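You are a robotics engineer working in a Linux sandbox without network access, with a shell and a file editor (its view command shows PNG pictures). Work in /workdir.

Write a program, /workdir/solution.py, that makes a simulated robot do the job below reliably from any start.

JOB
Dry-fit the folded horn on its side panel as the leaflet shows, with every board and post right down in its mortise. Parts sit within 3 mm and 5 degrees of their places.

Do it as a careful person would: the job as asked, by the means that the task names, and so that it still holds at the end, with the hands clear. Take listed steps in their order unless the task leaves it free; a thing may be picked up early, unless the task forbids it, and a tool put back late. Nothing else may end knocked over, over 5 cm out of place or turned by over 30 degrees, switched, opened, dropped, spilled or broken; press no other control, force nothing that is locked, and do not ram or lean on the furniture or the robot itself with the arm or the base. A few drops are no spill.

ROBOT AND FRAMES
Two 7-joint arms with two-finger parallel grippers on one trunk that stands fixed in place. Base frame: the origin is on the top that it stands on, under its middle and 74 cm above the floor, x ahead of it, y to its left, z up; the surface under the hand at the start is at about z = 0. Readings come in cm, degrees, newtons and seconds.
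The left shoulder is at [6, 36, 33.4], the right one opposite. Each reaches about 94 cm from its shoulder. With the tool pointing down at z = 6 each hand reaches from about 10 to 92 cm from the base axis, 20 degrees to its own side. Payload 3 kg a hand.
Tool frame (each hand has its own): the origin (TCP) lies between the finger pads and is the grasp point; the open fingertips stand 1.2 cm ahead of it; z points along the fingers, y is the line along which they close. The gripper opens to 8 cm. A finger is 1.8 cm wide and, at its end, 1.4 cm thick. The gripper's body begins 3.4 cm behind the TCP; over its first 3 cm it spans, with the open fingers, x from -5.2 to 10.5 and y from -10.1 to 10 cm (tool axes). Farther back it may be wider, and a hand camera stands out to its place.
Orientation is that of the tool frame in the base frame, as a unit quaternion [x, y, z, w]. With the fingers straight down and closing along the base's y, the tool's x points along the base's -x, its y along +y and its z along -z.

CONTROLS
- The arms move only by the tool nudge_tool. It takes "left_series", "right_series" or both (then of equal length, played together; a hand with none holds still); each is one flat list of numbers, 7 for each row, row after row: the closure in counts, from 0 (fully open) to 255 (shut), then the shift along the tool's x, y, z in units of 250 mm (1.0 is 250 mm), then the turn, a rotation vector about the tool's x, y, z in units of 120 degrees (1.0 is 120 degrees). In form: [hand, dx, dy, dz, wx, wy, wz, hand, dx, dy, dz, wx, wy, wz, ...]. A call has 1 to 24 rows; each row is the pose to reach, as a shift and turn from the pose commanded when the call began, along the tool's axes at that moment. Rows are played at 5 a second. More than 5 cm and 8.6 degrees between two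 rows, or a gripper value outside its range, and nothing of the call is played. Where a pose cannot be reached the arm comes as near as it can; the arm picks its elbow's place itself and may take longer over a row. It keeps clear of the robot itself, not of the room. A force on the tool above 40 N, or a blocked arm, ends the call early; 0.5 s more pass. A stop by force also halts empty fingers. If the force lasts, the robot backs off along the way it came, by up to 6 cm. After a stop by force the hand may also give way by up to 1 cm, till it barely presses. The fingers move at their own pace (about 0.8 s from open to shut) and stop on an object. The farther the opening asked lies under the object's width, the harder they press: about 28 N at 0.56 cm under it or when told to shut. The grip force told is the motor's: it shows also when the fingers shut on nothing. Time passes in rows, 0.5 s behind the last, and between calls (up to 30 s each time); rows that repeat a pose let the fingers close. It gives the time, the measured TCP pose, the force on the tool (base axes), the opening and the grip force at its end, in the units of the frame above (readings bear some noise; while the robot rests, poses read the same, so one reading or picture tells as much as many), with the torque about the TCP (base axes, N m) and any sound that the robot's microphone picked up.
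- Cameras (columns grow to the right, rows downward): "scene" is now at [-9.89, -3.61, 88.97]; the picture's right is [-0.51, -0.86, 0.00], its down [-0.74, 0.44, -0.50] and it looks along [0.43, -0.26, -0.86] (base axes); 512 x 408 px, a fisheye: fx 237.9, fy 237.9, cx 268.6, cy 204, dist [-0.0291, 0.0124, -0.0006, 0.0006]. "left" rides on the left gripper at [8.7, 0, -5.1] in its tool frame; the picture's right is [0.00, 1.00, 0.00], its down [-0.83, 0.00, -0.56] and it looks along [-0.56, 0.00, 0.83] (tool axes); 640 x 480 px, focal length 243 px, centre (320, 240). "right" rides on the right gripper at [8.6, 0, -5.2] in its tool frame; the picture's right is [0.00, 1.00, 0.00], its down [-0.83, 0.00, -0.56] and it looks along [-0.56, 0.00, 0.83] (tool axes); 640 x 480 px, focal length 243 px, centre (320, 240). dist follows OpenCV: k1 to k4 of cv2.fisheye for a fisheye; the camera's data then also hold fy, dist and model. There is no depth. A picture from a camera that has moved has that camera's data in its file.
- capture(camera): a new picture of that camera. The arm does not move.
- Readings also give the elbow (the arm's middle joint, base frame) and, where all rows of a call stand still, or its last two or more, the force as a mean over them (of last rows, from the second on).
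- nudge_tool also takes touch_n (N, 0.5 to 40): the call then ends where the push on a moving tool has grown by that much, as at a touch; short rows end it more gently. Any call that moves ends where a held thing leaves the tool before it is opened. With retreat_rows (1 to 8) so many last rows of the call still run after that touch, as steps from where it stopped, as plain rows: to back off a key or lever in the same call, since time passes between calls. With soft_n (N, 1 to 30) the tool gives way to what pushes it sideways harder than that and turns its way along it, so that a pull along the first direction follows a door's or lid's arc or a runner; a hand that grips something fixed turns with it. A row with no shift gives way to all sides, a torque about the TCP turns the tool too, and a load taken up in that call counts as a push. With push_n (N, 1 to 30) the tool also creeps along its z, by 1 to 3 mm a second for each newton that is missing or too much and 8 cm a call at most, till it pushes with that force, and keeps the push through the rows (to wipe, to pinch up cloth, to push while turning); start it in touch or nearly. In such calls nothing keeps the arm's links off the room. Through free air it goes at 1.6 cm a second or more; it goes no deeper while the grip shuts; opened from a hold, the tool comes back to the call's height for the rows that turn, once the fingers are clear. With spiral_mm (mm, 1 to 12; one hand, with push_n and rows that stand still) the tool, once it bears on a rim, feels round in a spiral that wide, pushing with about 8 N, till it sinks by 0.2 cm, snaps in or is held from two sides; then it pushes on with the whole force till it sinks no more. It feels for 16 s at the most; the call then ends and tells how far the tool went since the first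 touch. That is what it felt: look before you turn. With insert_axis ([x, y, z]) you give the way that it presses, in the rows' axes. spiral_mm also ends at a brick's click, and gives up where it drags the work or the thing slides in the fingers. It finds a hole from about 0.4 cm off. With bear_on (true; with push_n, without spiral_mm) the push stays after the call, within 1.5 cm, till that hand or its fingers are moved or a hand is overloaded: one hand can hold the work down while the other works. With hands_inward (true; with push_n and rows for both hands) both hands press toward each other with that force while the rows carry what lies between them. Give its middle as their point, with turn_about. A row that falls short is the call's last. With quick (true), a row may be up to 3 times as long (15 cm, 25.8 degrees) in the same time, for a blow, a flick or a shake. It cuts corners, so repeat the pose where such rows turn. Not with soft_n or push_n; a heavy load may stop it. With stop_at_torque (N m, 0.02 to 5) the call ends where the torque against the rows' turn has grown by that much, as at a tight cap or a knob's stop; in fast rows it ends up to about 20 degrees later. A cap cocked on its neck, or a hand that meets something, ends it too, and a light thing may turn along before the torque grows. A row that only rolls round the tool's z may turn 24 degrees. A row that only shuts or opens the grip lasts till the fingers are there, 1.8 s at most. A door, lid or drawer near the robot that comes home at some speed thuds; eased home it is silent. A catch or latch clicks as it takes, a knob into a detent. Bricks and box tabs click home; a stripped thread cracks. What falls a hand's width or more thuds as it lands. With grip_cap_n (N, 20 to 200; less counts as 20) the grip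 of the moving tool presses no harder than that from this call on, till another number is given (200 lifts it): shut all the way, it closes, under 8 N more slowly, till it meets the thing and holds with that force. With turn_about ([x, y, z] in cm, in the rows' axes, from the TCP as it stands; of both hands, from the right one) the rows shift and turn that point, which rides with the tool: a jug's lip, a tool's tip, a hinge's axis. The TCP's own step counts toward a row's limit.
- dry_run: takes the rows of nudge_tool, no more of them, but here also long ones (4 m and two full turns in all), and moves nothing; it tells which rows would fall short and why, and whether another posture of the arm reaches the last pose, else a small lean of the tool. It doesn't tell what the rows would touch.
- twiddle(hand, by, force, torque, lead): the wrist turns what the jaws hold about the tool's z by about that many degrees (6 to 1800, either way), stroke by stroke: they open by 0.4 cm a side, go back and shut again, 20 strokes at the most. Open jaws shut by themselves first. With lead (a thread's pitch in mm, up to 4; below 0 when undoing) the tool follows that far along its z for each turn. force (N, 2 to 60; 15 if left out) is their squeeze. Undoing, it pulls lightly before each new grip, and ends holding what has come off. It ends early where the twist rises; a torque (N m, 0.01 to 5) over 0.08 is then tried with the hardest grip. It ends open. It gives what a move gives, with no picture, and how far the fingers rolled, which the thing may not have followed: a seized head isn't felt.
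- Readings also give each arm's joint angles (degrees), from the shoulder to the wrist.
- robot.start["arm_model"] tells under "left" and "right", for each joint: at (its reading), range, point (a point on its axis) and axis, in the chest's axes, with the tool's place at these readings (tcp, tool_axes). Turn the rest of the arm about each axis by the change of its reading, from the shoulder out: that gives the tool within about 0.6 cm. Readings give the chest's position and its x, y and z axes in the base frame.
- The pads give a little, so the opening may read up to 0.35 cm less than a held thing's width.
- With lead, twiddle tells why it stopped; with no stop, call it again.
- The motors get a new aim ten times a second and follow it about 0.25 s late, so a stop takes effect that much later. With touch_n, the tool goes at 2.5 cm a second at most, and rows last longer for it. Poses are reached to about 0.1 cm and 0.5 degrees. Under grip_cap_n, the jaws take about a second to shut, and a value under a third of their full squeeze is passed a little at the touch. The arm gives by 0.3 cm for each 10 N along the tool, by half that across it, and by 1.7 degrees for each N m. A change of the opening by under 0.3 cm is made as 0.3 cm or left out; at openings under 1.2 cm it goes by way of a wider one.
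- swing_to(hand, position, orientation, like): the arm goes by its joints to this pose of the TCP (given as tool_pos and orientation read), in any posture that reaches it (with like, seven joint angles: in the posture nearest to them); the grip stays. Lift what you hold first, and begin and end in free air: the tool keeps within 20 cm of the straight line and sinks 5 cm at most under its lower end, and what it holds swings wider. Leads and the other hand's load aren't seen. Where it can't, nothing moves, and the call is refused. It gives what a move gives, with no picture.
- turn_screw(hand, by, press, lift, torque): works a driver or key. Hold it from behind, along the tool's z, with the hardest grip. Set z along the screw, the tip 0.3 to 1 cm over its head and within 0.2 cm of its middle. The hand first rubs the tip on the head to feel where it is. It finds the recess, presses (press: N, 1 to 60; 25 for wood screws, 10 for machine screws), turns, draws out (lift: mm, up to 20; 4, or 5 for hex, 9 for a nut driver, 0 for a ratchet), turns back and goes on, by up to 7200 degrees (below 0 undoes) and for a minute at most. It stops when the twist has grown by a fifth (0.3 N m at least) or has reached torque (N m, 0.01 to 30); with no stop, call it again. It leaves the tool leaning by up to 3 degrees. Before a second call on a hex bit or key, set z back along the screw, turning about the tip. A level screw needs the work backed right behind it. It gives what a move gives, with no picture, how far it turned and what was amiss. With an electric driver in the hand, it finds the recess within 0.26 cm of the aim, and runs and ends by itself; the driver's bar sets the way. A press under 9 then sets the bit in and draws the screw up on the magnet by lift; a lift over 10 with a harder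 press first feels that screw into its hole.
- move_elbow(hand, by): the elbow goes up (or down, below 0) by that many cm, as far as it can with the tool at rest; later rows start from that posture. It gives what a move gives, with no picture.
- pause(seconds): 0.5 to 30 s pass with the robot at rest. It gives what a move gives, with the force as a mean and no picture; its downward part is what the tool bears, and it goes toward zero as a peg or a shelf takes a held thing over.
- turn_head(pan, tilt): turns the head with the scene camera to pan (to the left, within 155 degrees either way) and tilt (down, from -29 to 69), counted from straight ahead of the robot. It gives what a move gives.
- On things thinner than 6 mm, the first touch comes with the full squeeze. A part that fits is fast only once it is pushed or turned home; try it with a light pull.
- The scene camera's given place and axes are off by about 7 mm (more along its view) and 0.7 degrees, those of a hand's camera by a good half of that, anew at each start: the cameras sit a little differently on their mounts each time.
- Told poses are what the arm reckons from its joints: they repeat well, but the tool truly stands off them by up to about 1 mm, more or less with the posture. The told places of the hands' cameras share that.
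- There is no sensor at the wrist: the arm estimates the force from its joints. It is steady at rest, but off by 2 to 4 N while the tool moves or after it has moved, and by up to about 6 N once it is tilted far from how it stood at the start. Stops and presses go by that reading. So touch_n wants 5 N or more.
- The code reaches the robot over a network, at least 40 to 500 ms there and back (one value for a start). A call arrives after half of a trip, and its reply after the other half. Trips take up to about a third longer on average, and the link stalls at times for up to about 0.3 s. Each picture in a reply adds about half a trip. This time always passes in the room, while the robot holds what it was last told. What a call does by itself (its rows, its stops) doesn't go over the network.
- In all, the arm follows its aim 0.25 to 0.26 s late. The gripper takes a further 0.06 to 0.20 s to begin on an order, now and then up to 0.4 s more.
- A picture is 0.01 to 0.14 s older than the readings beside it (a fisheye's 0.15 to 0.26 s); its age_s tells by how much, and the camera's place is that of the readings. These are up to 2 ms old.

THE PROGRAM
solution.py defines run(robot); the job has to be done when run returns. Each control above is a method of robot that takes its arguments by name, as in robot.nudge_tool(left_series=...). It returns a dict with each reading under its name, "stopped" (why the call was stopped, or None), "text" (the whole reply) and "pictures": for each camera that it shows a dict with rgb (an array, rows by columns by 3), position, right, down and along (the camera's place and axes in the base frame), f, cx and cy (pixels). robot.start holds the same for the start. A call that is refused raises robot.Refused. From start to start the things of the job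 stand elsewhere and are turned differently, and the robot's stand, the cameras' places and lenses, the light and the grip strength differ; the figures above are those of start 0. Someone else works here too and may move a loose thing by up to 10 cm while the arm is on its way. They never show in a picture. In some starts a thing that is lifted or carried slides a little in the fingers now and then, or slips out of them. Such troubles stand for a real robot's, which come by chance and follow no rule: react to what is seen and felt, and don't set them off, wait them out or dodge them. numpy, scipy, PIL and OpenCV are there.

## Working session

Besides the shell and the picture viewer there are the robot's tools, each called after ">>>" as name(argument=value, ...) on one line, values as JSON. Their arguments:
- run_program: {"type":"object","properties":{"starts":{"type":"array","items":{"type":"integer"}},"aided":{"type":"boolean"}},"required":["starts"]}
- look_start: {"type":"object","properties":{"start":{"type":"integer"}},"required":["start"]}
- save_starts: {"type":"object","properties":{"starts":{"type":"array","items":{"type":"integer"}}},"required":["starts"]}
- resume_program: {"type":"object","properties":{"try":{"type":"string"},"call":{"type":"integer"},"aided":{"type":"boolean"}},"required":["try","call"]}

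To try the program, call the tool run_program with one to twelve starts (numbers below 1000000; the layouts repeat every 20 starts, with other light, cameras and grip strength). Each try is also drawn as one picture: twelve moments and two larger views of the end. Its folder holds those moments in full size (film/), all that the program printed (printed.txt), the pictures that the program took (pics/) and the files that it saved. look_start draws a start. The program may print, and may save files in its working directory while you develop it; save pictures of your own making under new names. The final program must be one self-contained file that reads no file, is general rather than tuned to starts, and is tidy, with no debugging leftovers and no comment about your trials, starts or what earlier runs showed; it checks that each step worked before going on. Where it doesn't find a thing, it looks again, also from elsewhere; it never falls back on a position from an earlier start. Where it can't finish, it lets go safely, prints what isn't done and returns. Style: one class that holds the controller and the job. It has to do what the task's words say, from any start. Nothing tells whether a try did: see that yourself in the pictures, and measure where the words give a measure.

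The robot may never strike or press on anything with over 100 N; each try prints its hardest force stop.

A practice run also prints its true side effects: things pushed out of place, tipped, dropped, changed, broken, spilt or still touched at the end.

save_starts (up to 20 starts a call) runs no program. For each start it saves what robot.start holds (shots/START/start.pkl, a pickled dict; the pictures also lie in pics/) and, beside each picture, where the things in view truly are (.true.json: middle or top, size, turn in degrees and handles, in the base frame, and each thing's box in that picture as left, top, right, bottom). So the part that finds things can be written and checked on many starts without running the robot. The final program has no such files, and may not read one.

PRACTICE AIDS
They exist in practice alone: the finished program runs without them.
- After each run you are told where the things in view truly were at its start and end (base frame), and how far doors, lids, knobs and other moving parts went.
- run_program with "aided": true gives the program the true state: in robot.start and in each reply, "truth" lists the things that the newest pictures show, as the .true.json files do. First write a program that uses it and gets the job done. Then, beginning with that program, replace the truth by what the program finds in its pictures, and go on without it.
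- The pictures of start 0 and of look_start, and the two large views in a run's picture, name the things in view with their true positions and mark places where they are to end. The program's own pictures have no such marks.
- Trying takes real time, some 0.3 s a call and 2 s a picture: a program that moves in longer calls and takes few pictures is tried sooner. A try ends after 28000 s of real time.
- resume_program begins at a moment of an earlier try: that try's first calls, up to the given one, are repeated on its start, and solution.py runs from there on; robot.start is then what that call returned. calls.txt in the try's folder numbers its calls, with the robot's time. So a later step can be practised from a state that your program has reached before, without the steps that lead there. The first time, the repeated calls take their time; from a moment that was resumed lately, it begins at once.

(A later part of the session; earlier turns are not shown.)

```bash
cd /workdir/dev; sed -n 420,900p sol.py
```

```text
        there, and spread how far each parameter may plausibly be from zero. Returns the parameters and the
        share of the edges that was found in place.
        """
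        spread = np.array(spread, float)
        scaled = np.zeros(len(spread)) if start is None else start / spread

        def misses(scaled):
            return [((self.project(view, camera, points) - pixels) * across).sum(1)[found]
                    for view, camera, (points, pixels, across, found) in zip(views, cameras(scaled * spread), traces)]

        def residuals(scaled):
            errors = np.concatenate(misses(scaled)) / softness
            return np.r_[np.sign(errors) * np.sqrt(np.log1p(errors ** 2)), scaled]

        for reach in reaches:
            softness = max(0.4, reach / 5)
            traces = [self.trace(view, camera, model(camera[:3, 3]), reach)
                      for view, camera in zip(views, cameras(scaled * spread))]
            scaled = least_squares(residuals, scaled, method="lm", max_nfev=15 * len(spread)).x
        expected = sum(len(trace[0]) for trace in traces)
        return scaled * spread, (np.abs(np.concatenate(misses(scaled))) < 0.8).sum() / max(expected, 40)

    @staticmethod
    def line(a, b, spacing, darkward=(0, 0, 0), inset=0.15):
        a, b = np.array(a, float), np.array(b, float)
        length = norm(b - a)
        shares = np.linspace(inset / length, 1 - inset / length, max(3, int(length / spacing)))
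        return np.c_[a + shares[:, None] * (b - a), np.tile(np.r_[(b - a) / length, darkward], (len(shares), 1))]

    @staticmethod
    def circle(x, y, z, radius, count, darkward=0):
        angles = np.arange(count) * 2 * np.pi / count
        outward = np.c_[np.cos(angles), np.sin(angles), 0 * angles]
        return np.c_[(x, y, z) + radius * outward, np.cross((0, 0, 1), outward), darkward * outward]

    # ---------------------------------------------------------------- the panel

    @staticmethod
    def mortise_corners(name, place, slack=0.025):
        half = LENGTHS[name] / 2 - SHOULDER + slack, THICKNESS / 2 + slack, 0
        return apply(frame(*place[:2], 0, place[2]), SQUARE * half)

    def panel_edges(self, eye):
        """Where each mortise's lit chamfer meets its wall, the foot of that wall, and the panel's outline."""
        rims = []
        for name, place in STEPS:
            if name == "post":
                rims.append(self.circle(*place[:2], 0, PIN_RADIUS + 0.02, 12, -1))
                continue
            corners = self.mortise_corners(name, place, 0.02)
            for a, b in zip(corners, np.roll(corners, -1, 0)):
                rims.append(self.line(a, b, 0.4, np.cross((0, 0, 1), (b - a) / norm(b - a)), 0.25))
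        rims = np.vstack(rims)
        rims[:, 2] = -0.08
        sight = eye - rims[:, :3]
        facing = (sight * rims[:, 6:]).sum(1) / sight[:, 2]
        feet = rims[(facing > 0.012 * eye[2] + 0.15) & (facing < 1.0)]
        feet[:, 2], feet[:, 6:] = -0.58, -feet[:, 6:]
        corners = SQUARE * PANEL_SIZE / 2
        outline = [self.line(a, b, 0.5, inset=3.5) for a, b in zip(corners, np.roll(corners, -1, 0))
                   if np.cross(b - a, eye - a)[2] > 0]
        return np.vstack([rims[facing > -0.6], feet] + outline)

    def match_panel(self, view, guess, reach, turns, lifts=(0.0,), pitch=0.25):
        """The pose near the guess at which the panel best fits the picture's red patch and dark lines, and how well."""
        half = int(20 / pitch)

        def drawing(outlines, turn):
            canvas = np.zeros((2 * half + 1, 2 * half + 1), np.uint8)
            for corners in outlines:
                pixels = apply(frame(yaw=turn), corners)[:, :2] / pitch + half
                cv2.fillConvexPoly(canvas, np.round(pixels * 16).astype(np.int32), 255, cv2.LINE_AA, 4)
            return cv2.GaussianBlur(canvas.astype(np.float32), (0, 0), 0.25 / pitch)

        mortises = [self.mortise_corners(name, place) for name, place in STEPS if name != "post"]
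        patterns = {turn: (drawing(mortises, turn), drawing([SQUARE * PANEL_SIZE / 2], turn)) for turn in turns}
        best = -1.0, guess
        for lift in lifts:
            plane = guess @ frame(z=lift)
            image, valid = self.flatten(view, plane, (reach + half * pitch,) * 2, pitch)
            image = np.log(image + 8)
            size = 2 * int(1.0 / pitch) + 1
            dark = cv2.morphologyEx(image.mean(2), cv2.MORPH_BLACKHAT, np.ones((size, size), np.uint8))
            dark = np.clip(dark, 0, 0.4) * valid
            dark -= cv2.GaussianBlur(dark, (0, 0), 1.5 / pitch)
            red = image[..., 0] - image[..., 1]
            red = np.clip(red - np.median(red[valid]), -0.03, 0.2) * valid
            grain = np.random.default_rng(0).normal(0, 0.01, dark.shape)
            for turn, pair in patterns.items():
                scores = sum(cv2.matchTemplate(np.float32(cue + grain), pattern, cv2.TM_CCOEFF_NORMED)
                             for cue, pattern in zip((dark, red), pair))
                _, score, _, (column, row) = cv2.minMaxLoc(scores)
                if score > best[0]:
                    best = score, plane @ frame(column * pitch - reach, row * pitch - reach, 0, turn)
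        return best

    def find_panel(self):
        """A rough pose of the panel, from high above the bench."""
        bench = frame(40.0, 0.0, PANEL_SIZE[2])
        for hand, ahead, yaw in (("right", 0, 20), ("left", 0, -60), ("right", 12, 20), ("left", 12, -60), ("right", 6, 0)):
            self.engage(hand)
            side = self.arms[hand].shoulder
            self.travel(hand, frame(side[0] + 37 + ahead, side[1], 44, yaw, 15) @ DOWN)
            view = self.look(hand)
            score, panel = self.match_panel(view, bench, 48, range(0, 360, 4), pitch=0.4)
            if score > 0.8:
                return self.match_panel(view, panel, 2, np.arange(-3, 3.1, 1.0))[1]
        raise Unfinished("the side panel was not found")

    def viewpoint(self, hand, x, y, z, yaw, tilt):
        """The reachable tool pose nearest to this one over the panel, or None."""
        pose = self.panel[hand] @ frame(x, y, z, yaw, tilt) @ DOWN
        radius, azimuth = self.polar(hand, pose[:3, 3])
        outward = frame(yaw=azimuth)[:3, 0] * (1 if radius < 50 else -1)
        for shift, back in itertools.product(range(12), (0, 3, 6)):
            shifted = frame(*outward * shift - self.panel[hand][:3, 0] * back) @ pose
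            if self.reachable(hand, shifted):
                return shifted
        return None

    def calibrate(self, hand, rough):
        """Find how this hand's camera sits on its mount, and where this arm has to go to meet the panel."""
        self.engage(hand)
        self.panel[hand] = rough
        self.opening[hand] = FULL_OPENING
        ahead = self.polar(hand, rough[:3, 3])[1] - numbers(rough)[3]
        views, cameras = [], []
        for turn, tilt, forward, aside, z in ((0, 0, -3, -5, 18), (0, 25, 4, 5, 16), (-75, 5, -3, 0, 18), (-35, 20, 3, -4, 17),
                                              (75, 5, -3, 0, 18), (35, 20, 3, 4, 17), (0, 10, 0, 0, 20), (50, 0, -4, 0, 21)):
            if len(views) >= 5:
                break
            x, y, _ = apply(frame(yaw=ahead + turn), (forward, aside, 0))
            pose = self.viewpoint(hand, x, y, z, ahead + turn, tilt)
            if pose is not None and self.travel(hand, pose):
                view = self.look(hand)
                camera = self.camera_over_panel(view, rough)
                if camera is not None:
                    views.append(view)
                    cameras.append(camera)
        if len(views) < 3 or not self.solve_mount(hand, views, cameras):
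            raise Unfinished(f"the {hand} camera did not get a good look at the mortises")

    def camera_over_panel(self, view, rough):
        """The camera's pose in the panel's frame, from one close picture."""
        _, panel = self.match_panel(view, rough, 4, (-1.5, 0.0, 1.5), np.arange(-2.5, 2.6, 0.5), 0.2)
        camera = inv(panel) @ view.camera
        change, share = self.fit([view], lambda p: [frame(*p) @ camera], self.panel_edges, (0.5,) * 3 + (1,) * 3, (6, 4, 2))
        return frame(*change) @ camera if share > 0.5 else None

    def solve_mount(self, hand, views, cameras):
        rough = self.panel[hand]

        def predicted(p):
            return [inv(rough @ frame(*p[6:])) @ view.camera @ frame(*p[:6]) for view in views]

        def mismatch(p):
            return np.concatenate([twist(inv(a) @ b) * (1, 1, 1, 0.3, 0.3, 0.3) for a, b in zip(predicted(p), cameras)])

        start = least_squares(mismatch, np.zeros(10), loss="soft_l1", f_scale=0.1).x
        p, share = self.fit(views, predicted, self.panel_edges, (1.0,) * 10, (3, 2), start)
        self.mount[hand], self.panel[hand] = self.mount[hand] @ frame(*p[:6]), rough @ frame(*p[6:])
        self.note("calibration", hand, p[:6], numbers(self.panel[hand]), share, len(views))
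        return share > 0.5

    def note(self, *items):
        pass

    # ---------------------------------------------------------------- the parts

    @staticmethod
    def solids(name, margin):
        """Boxes that fill a part, grown by the margin."""
        if name == "post":
            body, tenon = np.full(2, POST_RADIUS * 0.72), np.full(2, PIN_RADIUS * 0.72)
        else:
            body = np.array([LENGTHS[name], THICKNESS]) / 2
            tenon = body - (SHOULDER, 0)
        return [(np.r_[-half, low] - margin, np.r_[half, HEIGHT - low] + margin) for half, low in ((body, TENON), (tenon, 0))]

    @staticmethod
    def outline(name, y):
        """The corners of a board's face."""
        end, step = LENGTHS[name] / 2, LENGTHS[name] / 2 - SHOULDER
        half = [(step, 0), (step, TENON), (end, TENON), (end, HEIGHT - TENON), (step, HEIGHT - TENON), (step, HEIGHT)]
        return np.array([(x, y, z) for x, z in half] + [(-x, y, z) for x, z in half[::-1]])

    def part_edges(self, name, eye, others=(), fallen=False):
        """A part's edges that show from the eye; others holds (name, pose in this part's frame) of what may hide them."""
        shoulder = HEIGHT - TENON
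        if name == "post":
            bearing = np.arctan2(eye[1], eye[0]) + np.array([-1, 1]) * np.arccos(min(1, POST_RADIUS / norm(eye[:2])))
            flanks = POST_RADIUS * np.c_[np.cos(bearing), np.sin(bearing)]
            foot = self.circle(0, 0, TENON, POST_RADIUS, 48)
            edges = [self.circle(0, 0, HEIGHT - 0.03, PIN_RADIUS, 24), self.circle(0, 0, shoulder - 0.02, POST_RADIUS, 48),
                     foot[foot[:, :2] @ eye[:2] > POST_RADIUS ** 2]]
            if norm(eye[:2]) > 2 * POST_RADIUS:
                edges += [self.line((*flank, TENON), (*flank, shoulder), 0.2) for flank in flanks]
        else:
            end, side, edges = LENGTHS[name] / 2, THICKNESS / 2, []
            step = end - SHOULDER
            for y in (-side, side):
                edges.append(self.line((-step, y, HEIGHT - 0.04), (step, y, HEIGHT - 0.04), 0.25))
            for way in (-1, 1):
                edges += [self.line((way * step, y, shoulder - 0.04), (way * end, y, shoulder - 0.04), 0.25) for y in (-side, side)]
                edges += [self.line((way * x, -side, z), (way * x, side, z), 0.06) for x, z in ((step, HEIGHT - 0.02), (end, shoulder - 0.02))]
                edges += [self.line((way * end, y, TENON), (way * end, y, shoulder), 0.4) for y in (-side, side)
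                          if (way * eye[0] > end) != (eye[1] / y > 1)]
            if fallen and abs(eye[1]) > 2:
                face = self.outline(name, np.sign(eye[1]) * side)
                edges = edges * bool(eye[2] - HEIGHT > 0.5 * abs(eye[1]))
                edges += [self.line(a, b, 0.25) for a, b in zip(face, np.roll(face, -1, 0))]
        edges = np.vstack(edges)
        hidden = self.blocked(eye, edges[:, :3], self.solids(name, -0.06))
        for other, pose in others:
            hidden |= self.blocked(apply(inv(pose), eye), apply(inv(pose), edges[:, :3]), self.solids(other, 0.1))
        return edges[~hidden]

    def neighbours(self, part, pose):
        """The names of the other parts near this pose, with their poses in its frame."""
        return [(other.name, inv(pose) @ other.pose) for other in self.parts
                if other is not part and norm(other.pose[:2, 3] - pose[:2, 3]) < 25]

    def locate(self, part, views, spread, reaches=(5, 3, 2)):
        """A part's pose by its edges in these views, and the share of them that was found."""
        others, fallen = self.neighbours(part, part.pose), lean(part.pose) > 6

        def cameras(p):
            return [inv(turned(part.pose, *p)) @ view.eye for view in views]

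        change, share = self.fit(views, cameras, lambda eye: self.part_edges(part.name, eye, others, fallen), spread, reaches)
        return turned(part.pose, *change), share

    @staticmethod
    def prepare(view):
        """Add maps to a view: how strongly an edge of each of eight directions runs by each pixel, and how orange it is."""
        image = np.log(view.image + 20)
        slopes = (cv2.Sobel(image, -1, 1, 0) + 1j * cv2.Sobel(image, -1, 0, 1)) / 8
        slope = np.take_along_axis(slopes, np.abs(slopes).argmax(2)[..., None], 2)[..., 0]
        strength = np.abs(slope) ** 2 / (np.abs(slope) ** 2 + 0.015 ** 2)
        maps = [strength * (np.cos(2 * (np.angle(slope * 1j) - k * np.pi / 8)) > 0.75) for k in range(8)]
        view.edges = np.array([cv2.GaussianBlur(np.float32(one), (0, 0), 1.3) for one in maps])
        tints = -np.diff(image, axis=2)
        view.orange = (tints - np.median(tints, (0, 1))).min(2) > 0.08
        return view

    @staticmethod
    def pixel_index(view, pixels):
        columns, rows = np.moveaxis(np.clip(np.round(pixels), 0, np.array(view.image.shape[1::-1]) - 1).astype(int), -1, 0)
        return rows, columns

    def support(self, view, starts, ends):
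        """The mean edge strength along each of these lines (panel frame)."""
        a, b = (self.project(view, view.eye, points) for points in (starts, ends))
        kinds = np.round(np.arctan2(*np.moveaxis(b - a, -1, 0)[::-1]) * 8 / np.pi).astype(int) % 8
        pixels = a[..., None, :] + (b - a)[..., None, :] * np.linspace(0.05, 0.95, 9)[:, None]
        return view.edges[(kinds[..., None], *self.pixel_index(view, pixels))].mean(-1)

    def orange(self, views, points):
        """The share of the views in which each of these points (panel frame) looks orange."""
        return np.mean([view.orange[self.pixel_index(view, self.project(view, view.eye, points))] for view in views], 0)

    def straight_edges(self, views):
        """Straight edges over the bench that the views agree on and no known part explains: a frame along each, its length and its eye."""
        heights = np.array([(z, z + rise) for z in np.arange(-1.0, 11.0, 0.25) for rise in np.arange(-7, 7.1, 0.25) if -1.1 < z + rise < 14])
        for view in views:
            eye, gray = view.eye[:3, 3], np.uint8(np.clip(view.image[..., :2].mean(2), 0, 255))
            for pixels in cv2.createLineSegmentDetector(quant=1.0).detect(gray)[0].reshape(-1, 2, 2):
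                rays = np.c_[(pixels - view.centre) / view.f, (1, 1)] @ view.eye[:3, :3].T
                if norm(pixels[0] - pixels[1]) < 20 or (rays[:, 2] > -0.65 * norm(rays, axis=1)).any():
                    continue
                ends = eye + rays * ((heights - eye[2]) / rays[:, 2])[..., None]
                scores = np.mean([self.support(other, ends[:, 0], ends[:, 1]) for other in views if other is not view], 0)
                scores -= 0.015 * np.abs(heights[:, 0] - heights[:, 1])
                a, b = ends[scores.argmax()]
                known = any(self.touches(a[None], part, 0.4) and self.touches(b[None], part, 0.4) for part in self.parts)
                if scores.max() > 0.25 and not known and self.in_sight(view, view.eye, np.array([a, b])).any():
                    x, y, z = b - a
                    yield frame(*(a + b) / 2, *np.degrees([np.arctan2(y, x), -np.arctan2(z, np.hypot(x, y))])), norm(b - a), eye

    def board_guesses(self, views, name, edge, length, eye):
        """Poses of a board that has this edge on its tenon, and how well the outline of its face fits the pictures at each."""
        spare = (LENGTHS[name] - 2 * SHOULDER - length) / 2
        if not -SHOULDER - 0.5 < spare < 0.3 * LENGTHS[name]:
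            return [], []
        rolled = edge @ ROLLS
        poses = np.vstack([rolled @ frame(shift, 0, -HEIGHT) for shift in (-spare, 0, spare)])
        corners = self.outline(name, 0)

        def toward(eye):
            return np.sign((poses[:, :3, 1] * (eye - poses[:, :3, 3])).sum(1))[:, None] * THICKNESS / 2 * poses[:, :3, 1]

        poses[:, :3, 3] -= toward(eye)
        poses = poses[(poses[:, 2, :3] @ corners.T).min(1) + poses[:, 2, 3] > -PANEL_SIZE[2] - 0.5]
        sides = norm(corners - np.roll(corners, -1, 0), axis=1)
        weights, scores = np.sqrt(sides) * (sides > 1), 0
        for view in views:
            face = corners @ poses[:, :3, :3].swapaxes(1, 2) + (poses[:, :3, 3] + toward(view.eye[:3, 3]))[:, None]
            scores += self.support(view, face, np.roll(face, -1, 1)) @ weights / weights.sum() / len(views)
        return poses, scores

    def post_guesses(self, views, edge, length, eye):
        """Poses of a post that has this edge for a flank, and how orange it looks at each."""
        spare = (HEIGHT - 2 * TENON - length) / 2
        aside = np.cross(edge[:3, 0], eye - edge[:3, 3])
        poses = [raised(edge @ frame(shift, pitch=90) @ inv(MIDDLE), way * POST_RADIUS / norm(aside), aside)
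                 for shift in (-spare, 0, spare) for way in (-1, 1) if spare > -1]
        return poses, [self.orange(views, apply(pose, self.bulk("post", 0.8))).mean() for pose in poses]

    def standing_posts(self, views):
        """Poses under orange spots that all views show at the height of a post's top."""
        xs, ys = (views[0].eye[axis, 3] + np.arange(-25, 25, 0.15) for axis in (0, 1))
        points = np.stack(np.broadcast_arrays(xs, ys[:, None], RACK_FLOOR + HEIGHT - 0.4), -1)
        count, labels = cv2.connectedComponents(np.uint8(self.orange(views, points) == 1))
        spots = [points[labels == label] for label in range(1, count)]
        return [frame(*spot.mean(0)[:2], RACK_FLOOR) for spot in spots if 25 < len(spot) < 400]

    def guesses(self, views):
        """The likeliest poses of the missing parts in views of one area."""
        missing, edges = self.missing(), list(self.straight_edges(views))
        for name in missing:
            found = [(1.0, pose) for pose in self.standing_posts(views)] if name == "post" else []
            for edge in edges:
                poses, scores = self.post_guesses(views, *edge) if name == "post" else self.board_guesses(views, name, *edge)
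                if len(poses) and max(scores) > 0.38:
                    found.append((max(scores), poses[np.argmax(scores)]))
            kept = []
            for _, pose in sorted(found, key=lambda guess: -guess[0]):
                guess = SimpleNamespace(name=name, pose=pose, seat=None, stray=True, faced=False)
                if (len(kept) < 3 + 2 * missing[name] and self.has_room(guess)
                        and all(norm(((pose - other.pose) @ MIDDLE)[:3, 3]) > 0.7 for other in kept)):
                    kept.append(guess)
            yield from kept

    def has_room(self, part):
        points = apply(part.pose, self.bulk(part.name, 0.5))
        return self.intrusion(points) < 4 and points[:, 2].min() > -PANEL_SIZE[2] - 0.4 and not self.hits(points, -0.1, part)

    def missing(self):
        return Counter(name for name, _ in STEPS) - Counter(part.name for part in self.parts)

    def look_around(self, hand, x, y, stations):
        self.engage(hand)
        self.opening[hand] = FULL_OPENING
        poses = [self.viewpoint(hand, x + forward, y + aside, z, 0, tilt) for forward, aside, z, tilt in stations]
        return [self.prepare(self.look(hand)) for pose in poses if pose is not None and self.travel(hand, pose)]

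    def take_stock(self, stations, x=0.0):
        """Find where every part is now: first where it was, then anywhere over the racks and the panel."""
        first, second = sorted(HANDS, key=self.parked.get)
        areas = [self.look_around(hand, x, np.sign(self.arms[hand].shoulder[1]) * y, stations)
                 for hand, y in ((first, 29), (first, 0), (second, 29))]
        self.find_parts([views for views in areas if len(views) > 1])

    def find_parts(self, areas):
        def nearest(part):
            middle = (part.pose @ MIDDLE)[:2, 3]
            return sorted(itertools.chain(*areas), key=lambda view: norm(view.eye[:2, 3] - middle))[:4]

        guesses, stayed = [], []
        for part in self.parts:
            pose, share = self.locate(part, nearest(part), (0.2, 0.2, 0.15, 0.7, 0.5, 1.5))
            moved = numbers(inv(part.pose) @ pose @ frame(z=HEIGHT))[:4] - (0, 0, HEIGHT, 0)
            self.note("check", part.name, moved, share)
            if share > 0.5 and not part.stray and (np.abs(moved) < (0.45, 0.4, 0.3, 3)).all():
                stayed.append(part)
            else:
                guesses.append(SimpleNamespace(name=part.name, pose=pose, seat=None, stray=True, faced=False))
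        self.parts = stayed
        if self.missing():
            guesses += [guess for views in areas for guess in self.guesses(views)]
        for enough in (0.75, 0.62, 0.52):
            guesses = [guess for guess in guesses if guess.name in self.missing() and self.has_room(guess)]
            for guess in guesses:
                guess.pose, guess.share = self.locate(guess, nearest(guess), (0.5, 0.5, 0.5, 3, 1.5, 4), (4, 3, 2))
            for guess in sorted(guesses, key=lambda guess: -guess.share):
                if guess.share > enough and guess.name in self.missing() and self.has_room(guess):
                    self.note("found", guess.name, numbers(guess.pose @ MIDDLE), guess.share)
                    self.parts.append(self.settle(guess))
            guesses = [guess for guess in guesses if guess.share > 0.3 and all(guess is not part for part in self.parts)]

    def settle(self, part):
        """Turn a found part's frame upward, and tell whether it stands in its mortise, stands in a rack or has strayed."""
        if part.name == "post":
            axis = part.pose[:3, 2] * np.sign(part.pose[2, 2])
            bearing = np.degrees(np.arctan2(axis[0], -axis[1]))
            part.pose = frame(*(part.pose @ MIDDLE)[:3, 3], bearing, 0, lean(part.pose)) @ inv(MIDDLE)
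        elif part.pose[2, 2] < 0:
            part.pose = turned(part.pose, 0, 0, 0, 0, 0, 180)
        if part.pose[2, 1] < 0:
            part.pose = turned(part.pose, 0, 0, 0, 180)
        if lean(part.pose) < 4.5:
            x, y, z, yaw = numbers(part.pose @ frame(z=HEIGHT))[:4]
            part.pose = frame(x, y, z - HEIGHT, yaw * (part.name != "post"))
            for step, (name, place) in enumerate(STEPS):
                *shift, turn = numbers(inv(self.seat_pose(step)) @ part.pose)[:4]
                if name == part.name and (np.abs(shift) < (0.45, 0.45, 0.3)).all() and abs((turn + 90) % 180 - 90) < 3:
                    part.pose, part.seat, part.stray = self.seat_pose(step) @ frame(yaw=180 * (abs(turn) > 90)), step, False
            if abs(y) > PANEL_SIZE[1] / 2 + 5 and self.ground(part.pose[:3, 3]) > part.pose[2, 3] + 0.27:
                part.pose, part.stray = at_height(part.pose, RACK_FLOOR), False
                if all(norm((slot.pose - part.pose)[:2, 3]) > 3 or slot.name != part.name for slot in self.slots):
                    self.slots.append(SimpleNamespace(name=part.name, pose=part.pose))
        return part

    def inspect(self, part, hand, turn):
        """Look at a standing part from above, with both its ends in the picture; again from elsewhere if that shows too little."""
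        for tilts, aside in (((25, 20, 15, 10, 0), 0.0), ((15, 25, 0), 3.0), ((15, 25, 0), -3.0)):
            tools = (aloft(self.panel[hand] @ part.pose @ frame(0, aside, 9) @ self.grasp_pose(turn, offset, tilt))
                     for offset in (0, 2, -2, 4, -4) for tilt in tilts)
            tool = next((tool for tool in tools if self.reachable(hand, tool)), None)
            if tool is not None and self.travel(hand, tool):
                pose, share = self.locate(part, [self.look(hand)], (0.3, 0.3, 0.05, 1.0))
                self.note("inspect", part.name, hand, numbers(inv(part.pose) @ pose), share)
                if share > (0.4 if part.name == "post" else 0.5):
                    return pose
        raise Astray

    def face_baffle(self, part):
        """Turn the baffle's frame toward its opening, if a look at its face shows it."""
        hand = min(HANDS, key=lambda hand: self.polar(hand, (self.panel[hand] @ part.pose)[:3, 3])[0])
        self.engage(hand)
        self.opening[hand] = FULL_OPENING
        x, y, _, yaw = numbers(part.pose)[:4]
        inward = np.sign(-part.pose[:2, 1] @ (x, y))
        for turn, distance, z in ((90, 5, 17), (60, 5, 17), (120, 5, 17), (90, 8, 20), (30, 7, 18), (150, 7, 18)):
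            pose = self.viewpoint(hand, *apply(part.pose, (0, inward * distance, 0))[:2], z, yaw - inward * turn, 0)
            if pose is None or not self.travel(hand, pose):
                continue
            view, patterns = self.look(hand), []
            for end in (BAFFLE_HOLE[0], -BAFFLE_HOLE[0]):
                face = self.panel[hand] @ part.pose @ frame(end, inward * THICKNESS / 2, HEIGHT / 2, roll=90)
                image, valid = self.flatten(view, face, (BAFFLE_HOLE[1],) * 2, 0.1)
                image = np.log(image + 8)
                detail = cv2.GaussianBlur(image, (0, 0), 2) - cv2.GaussianBlur(image, (0, 0), 8)
                patterns.append(np.abs(detail).mean() if valid.all() else np.nan)
            self.note("baffle", patterns)
            if np.max(patterns) > 2 * np.min(patterns):
                part.pose, part.faced = part.pose @ frame(yaw=180 * np.argmax(patterns)), True
                return

    def in_hand(self, part, hand, view, expected, spread, last=(0, 0), drops=()):
        """How a carried part has shifted and swung from where it is expected in the tool's frame, and the share of its edges found.

        last is the drop and the swing seen before, and drops are others to try.
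        """
        others = self.neighbours(part, inv(self.panel[hand]) @ view.tool @ expected)

        def cameras(p):
            return [inv(view.tool @ self.slid(expected, *p)) @ view.camera]

        def match(drop):
            camera = cameras((0, 0, drop, 0, last[1]))[0]
            edges = self.part_edges(part.name, camera[:3, 3])
            points, pixels, _, found = self.trace(view, camera, edges[edges[:, 2] > HEIGHT - TENON - 0.1], 4)
            misses = norm(pixels - self.project(view, camera, points), axis=1)
            return (found * np.exp(-misses / 3)).sum() / max(len(points), 25)

        fits = [self.fit([view], cameras, lambda eye: self.part_edges(part.name, eye, others), spread, (5, 3, 2),
                         np.array([0, 0, drop, 0, last[1]])) for drop in [last[0]] + sorted(drops, key=match)[-3:]]
        change, share = max(fits, key=lambda fit: fit[1] + 0.08 * (abs(fit[0][2] - last[0]) < 0.3) - (fit[0][2] > 0.4))
        self.note("in hand", change, share)
        return change, share

    @staticmethod
    def slid(pose, *change):
        """A part's pose in the tool after a change about the fingers: y is their closing line and z the part's height."""
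        pinch = frame(*numbers(inv(pose) @ DOWN)[:4])
        return pose @ pinch @ frame(*change) @ inv(pinch)

    # ---------------------------------------------------------------- planning

    @staticmethod
    def grasp_pose(turn, offset=0.0, tilt=0.0, depth=0.0):
        """The tool in a part's frame: `offset` from the middle toward the camera's side, which `tilt` raises."""
        return frame(z=HEIGHT - depth, yaw=turn) @ frame(-offset, pitch=tilt) @ DOWN

    @staticmethod
    @functools.cache
    def bulk(name, trim=0.0):
        """Points spread through a part, up to `trim` from its ends, its top and its foot."""
        half = max(LENGTHS[name] / 2 - trim, 0.3)
        return np.array(list(itertools.product(np.linspace(-half, half, 2 + int(half / 0.45)), (-0.3, 0.3),
```

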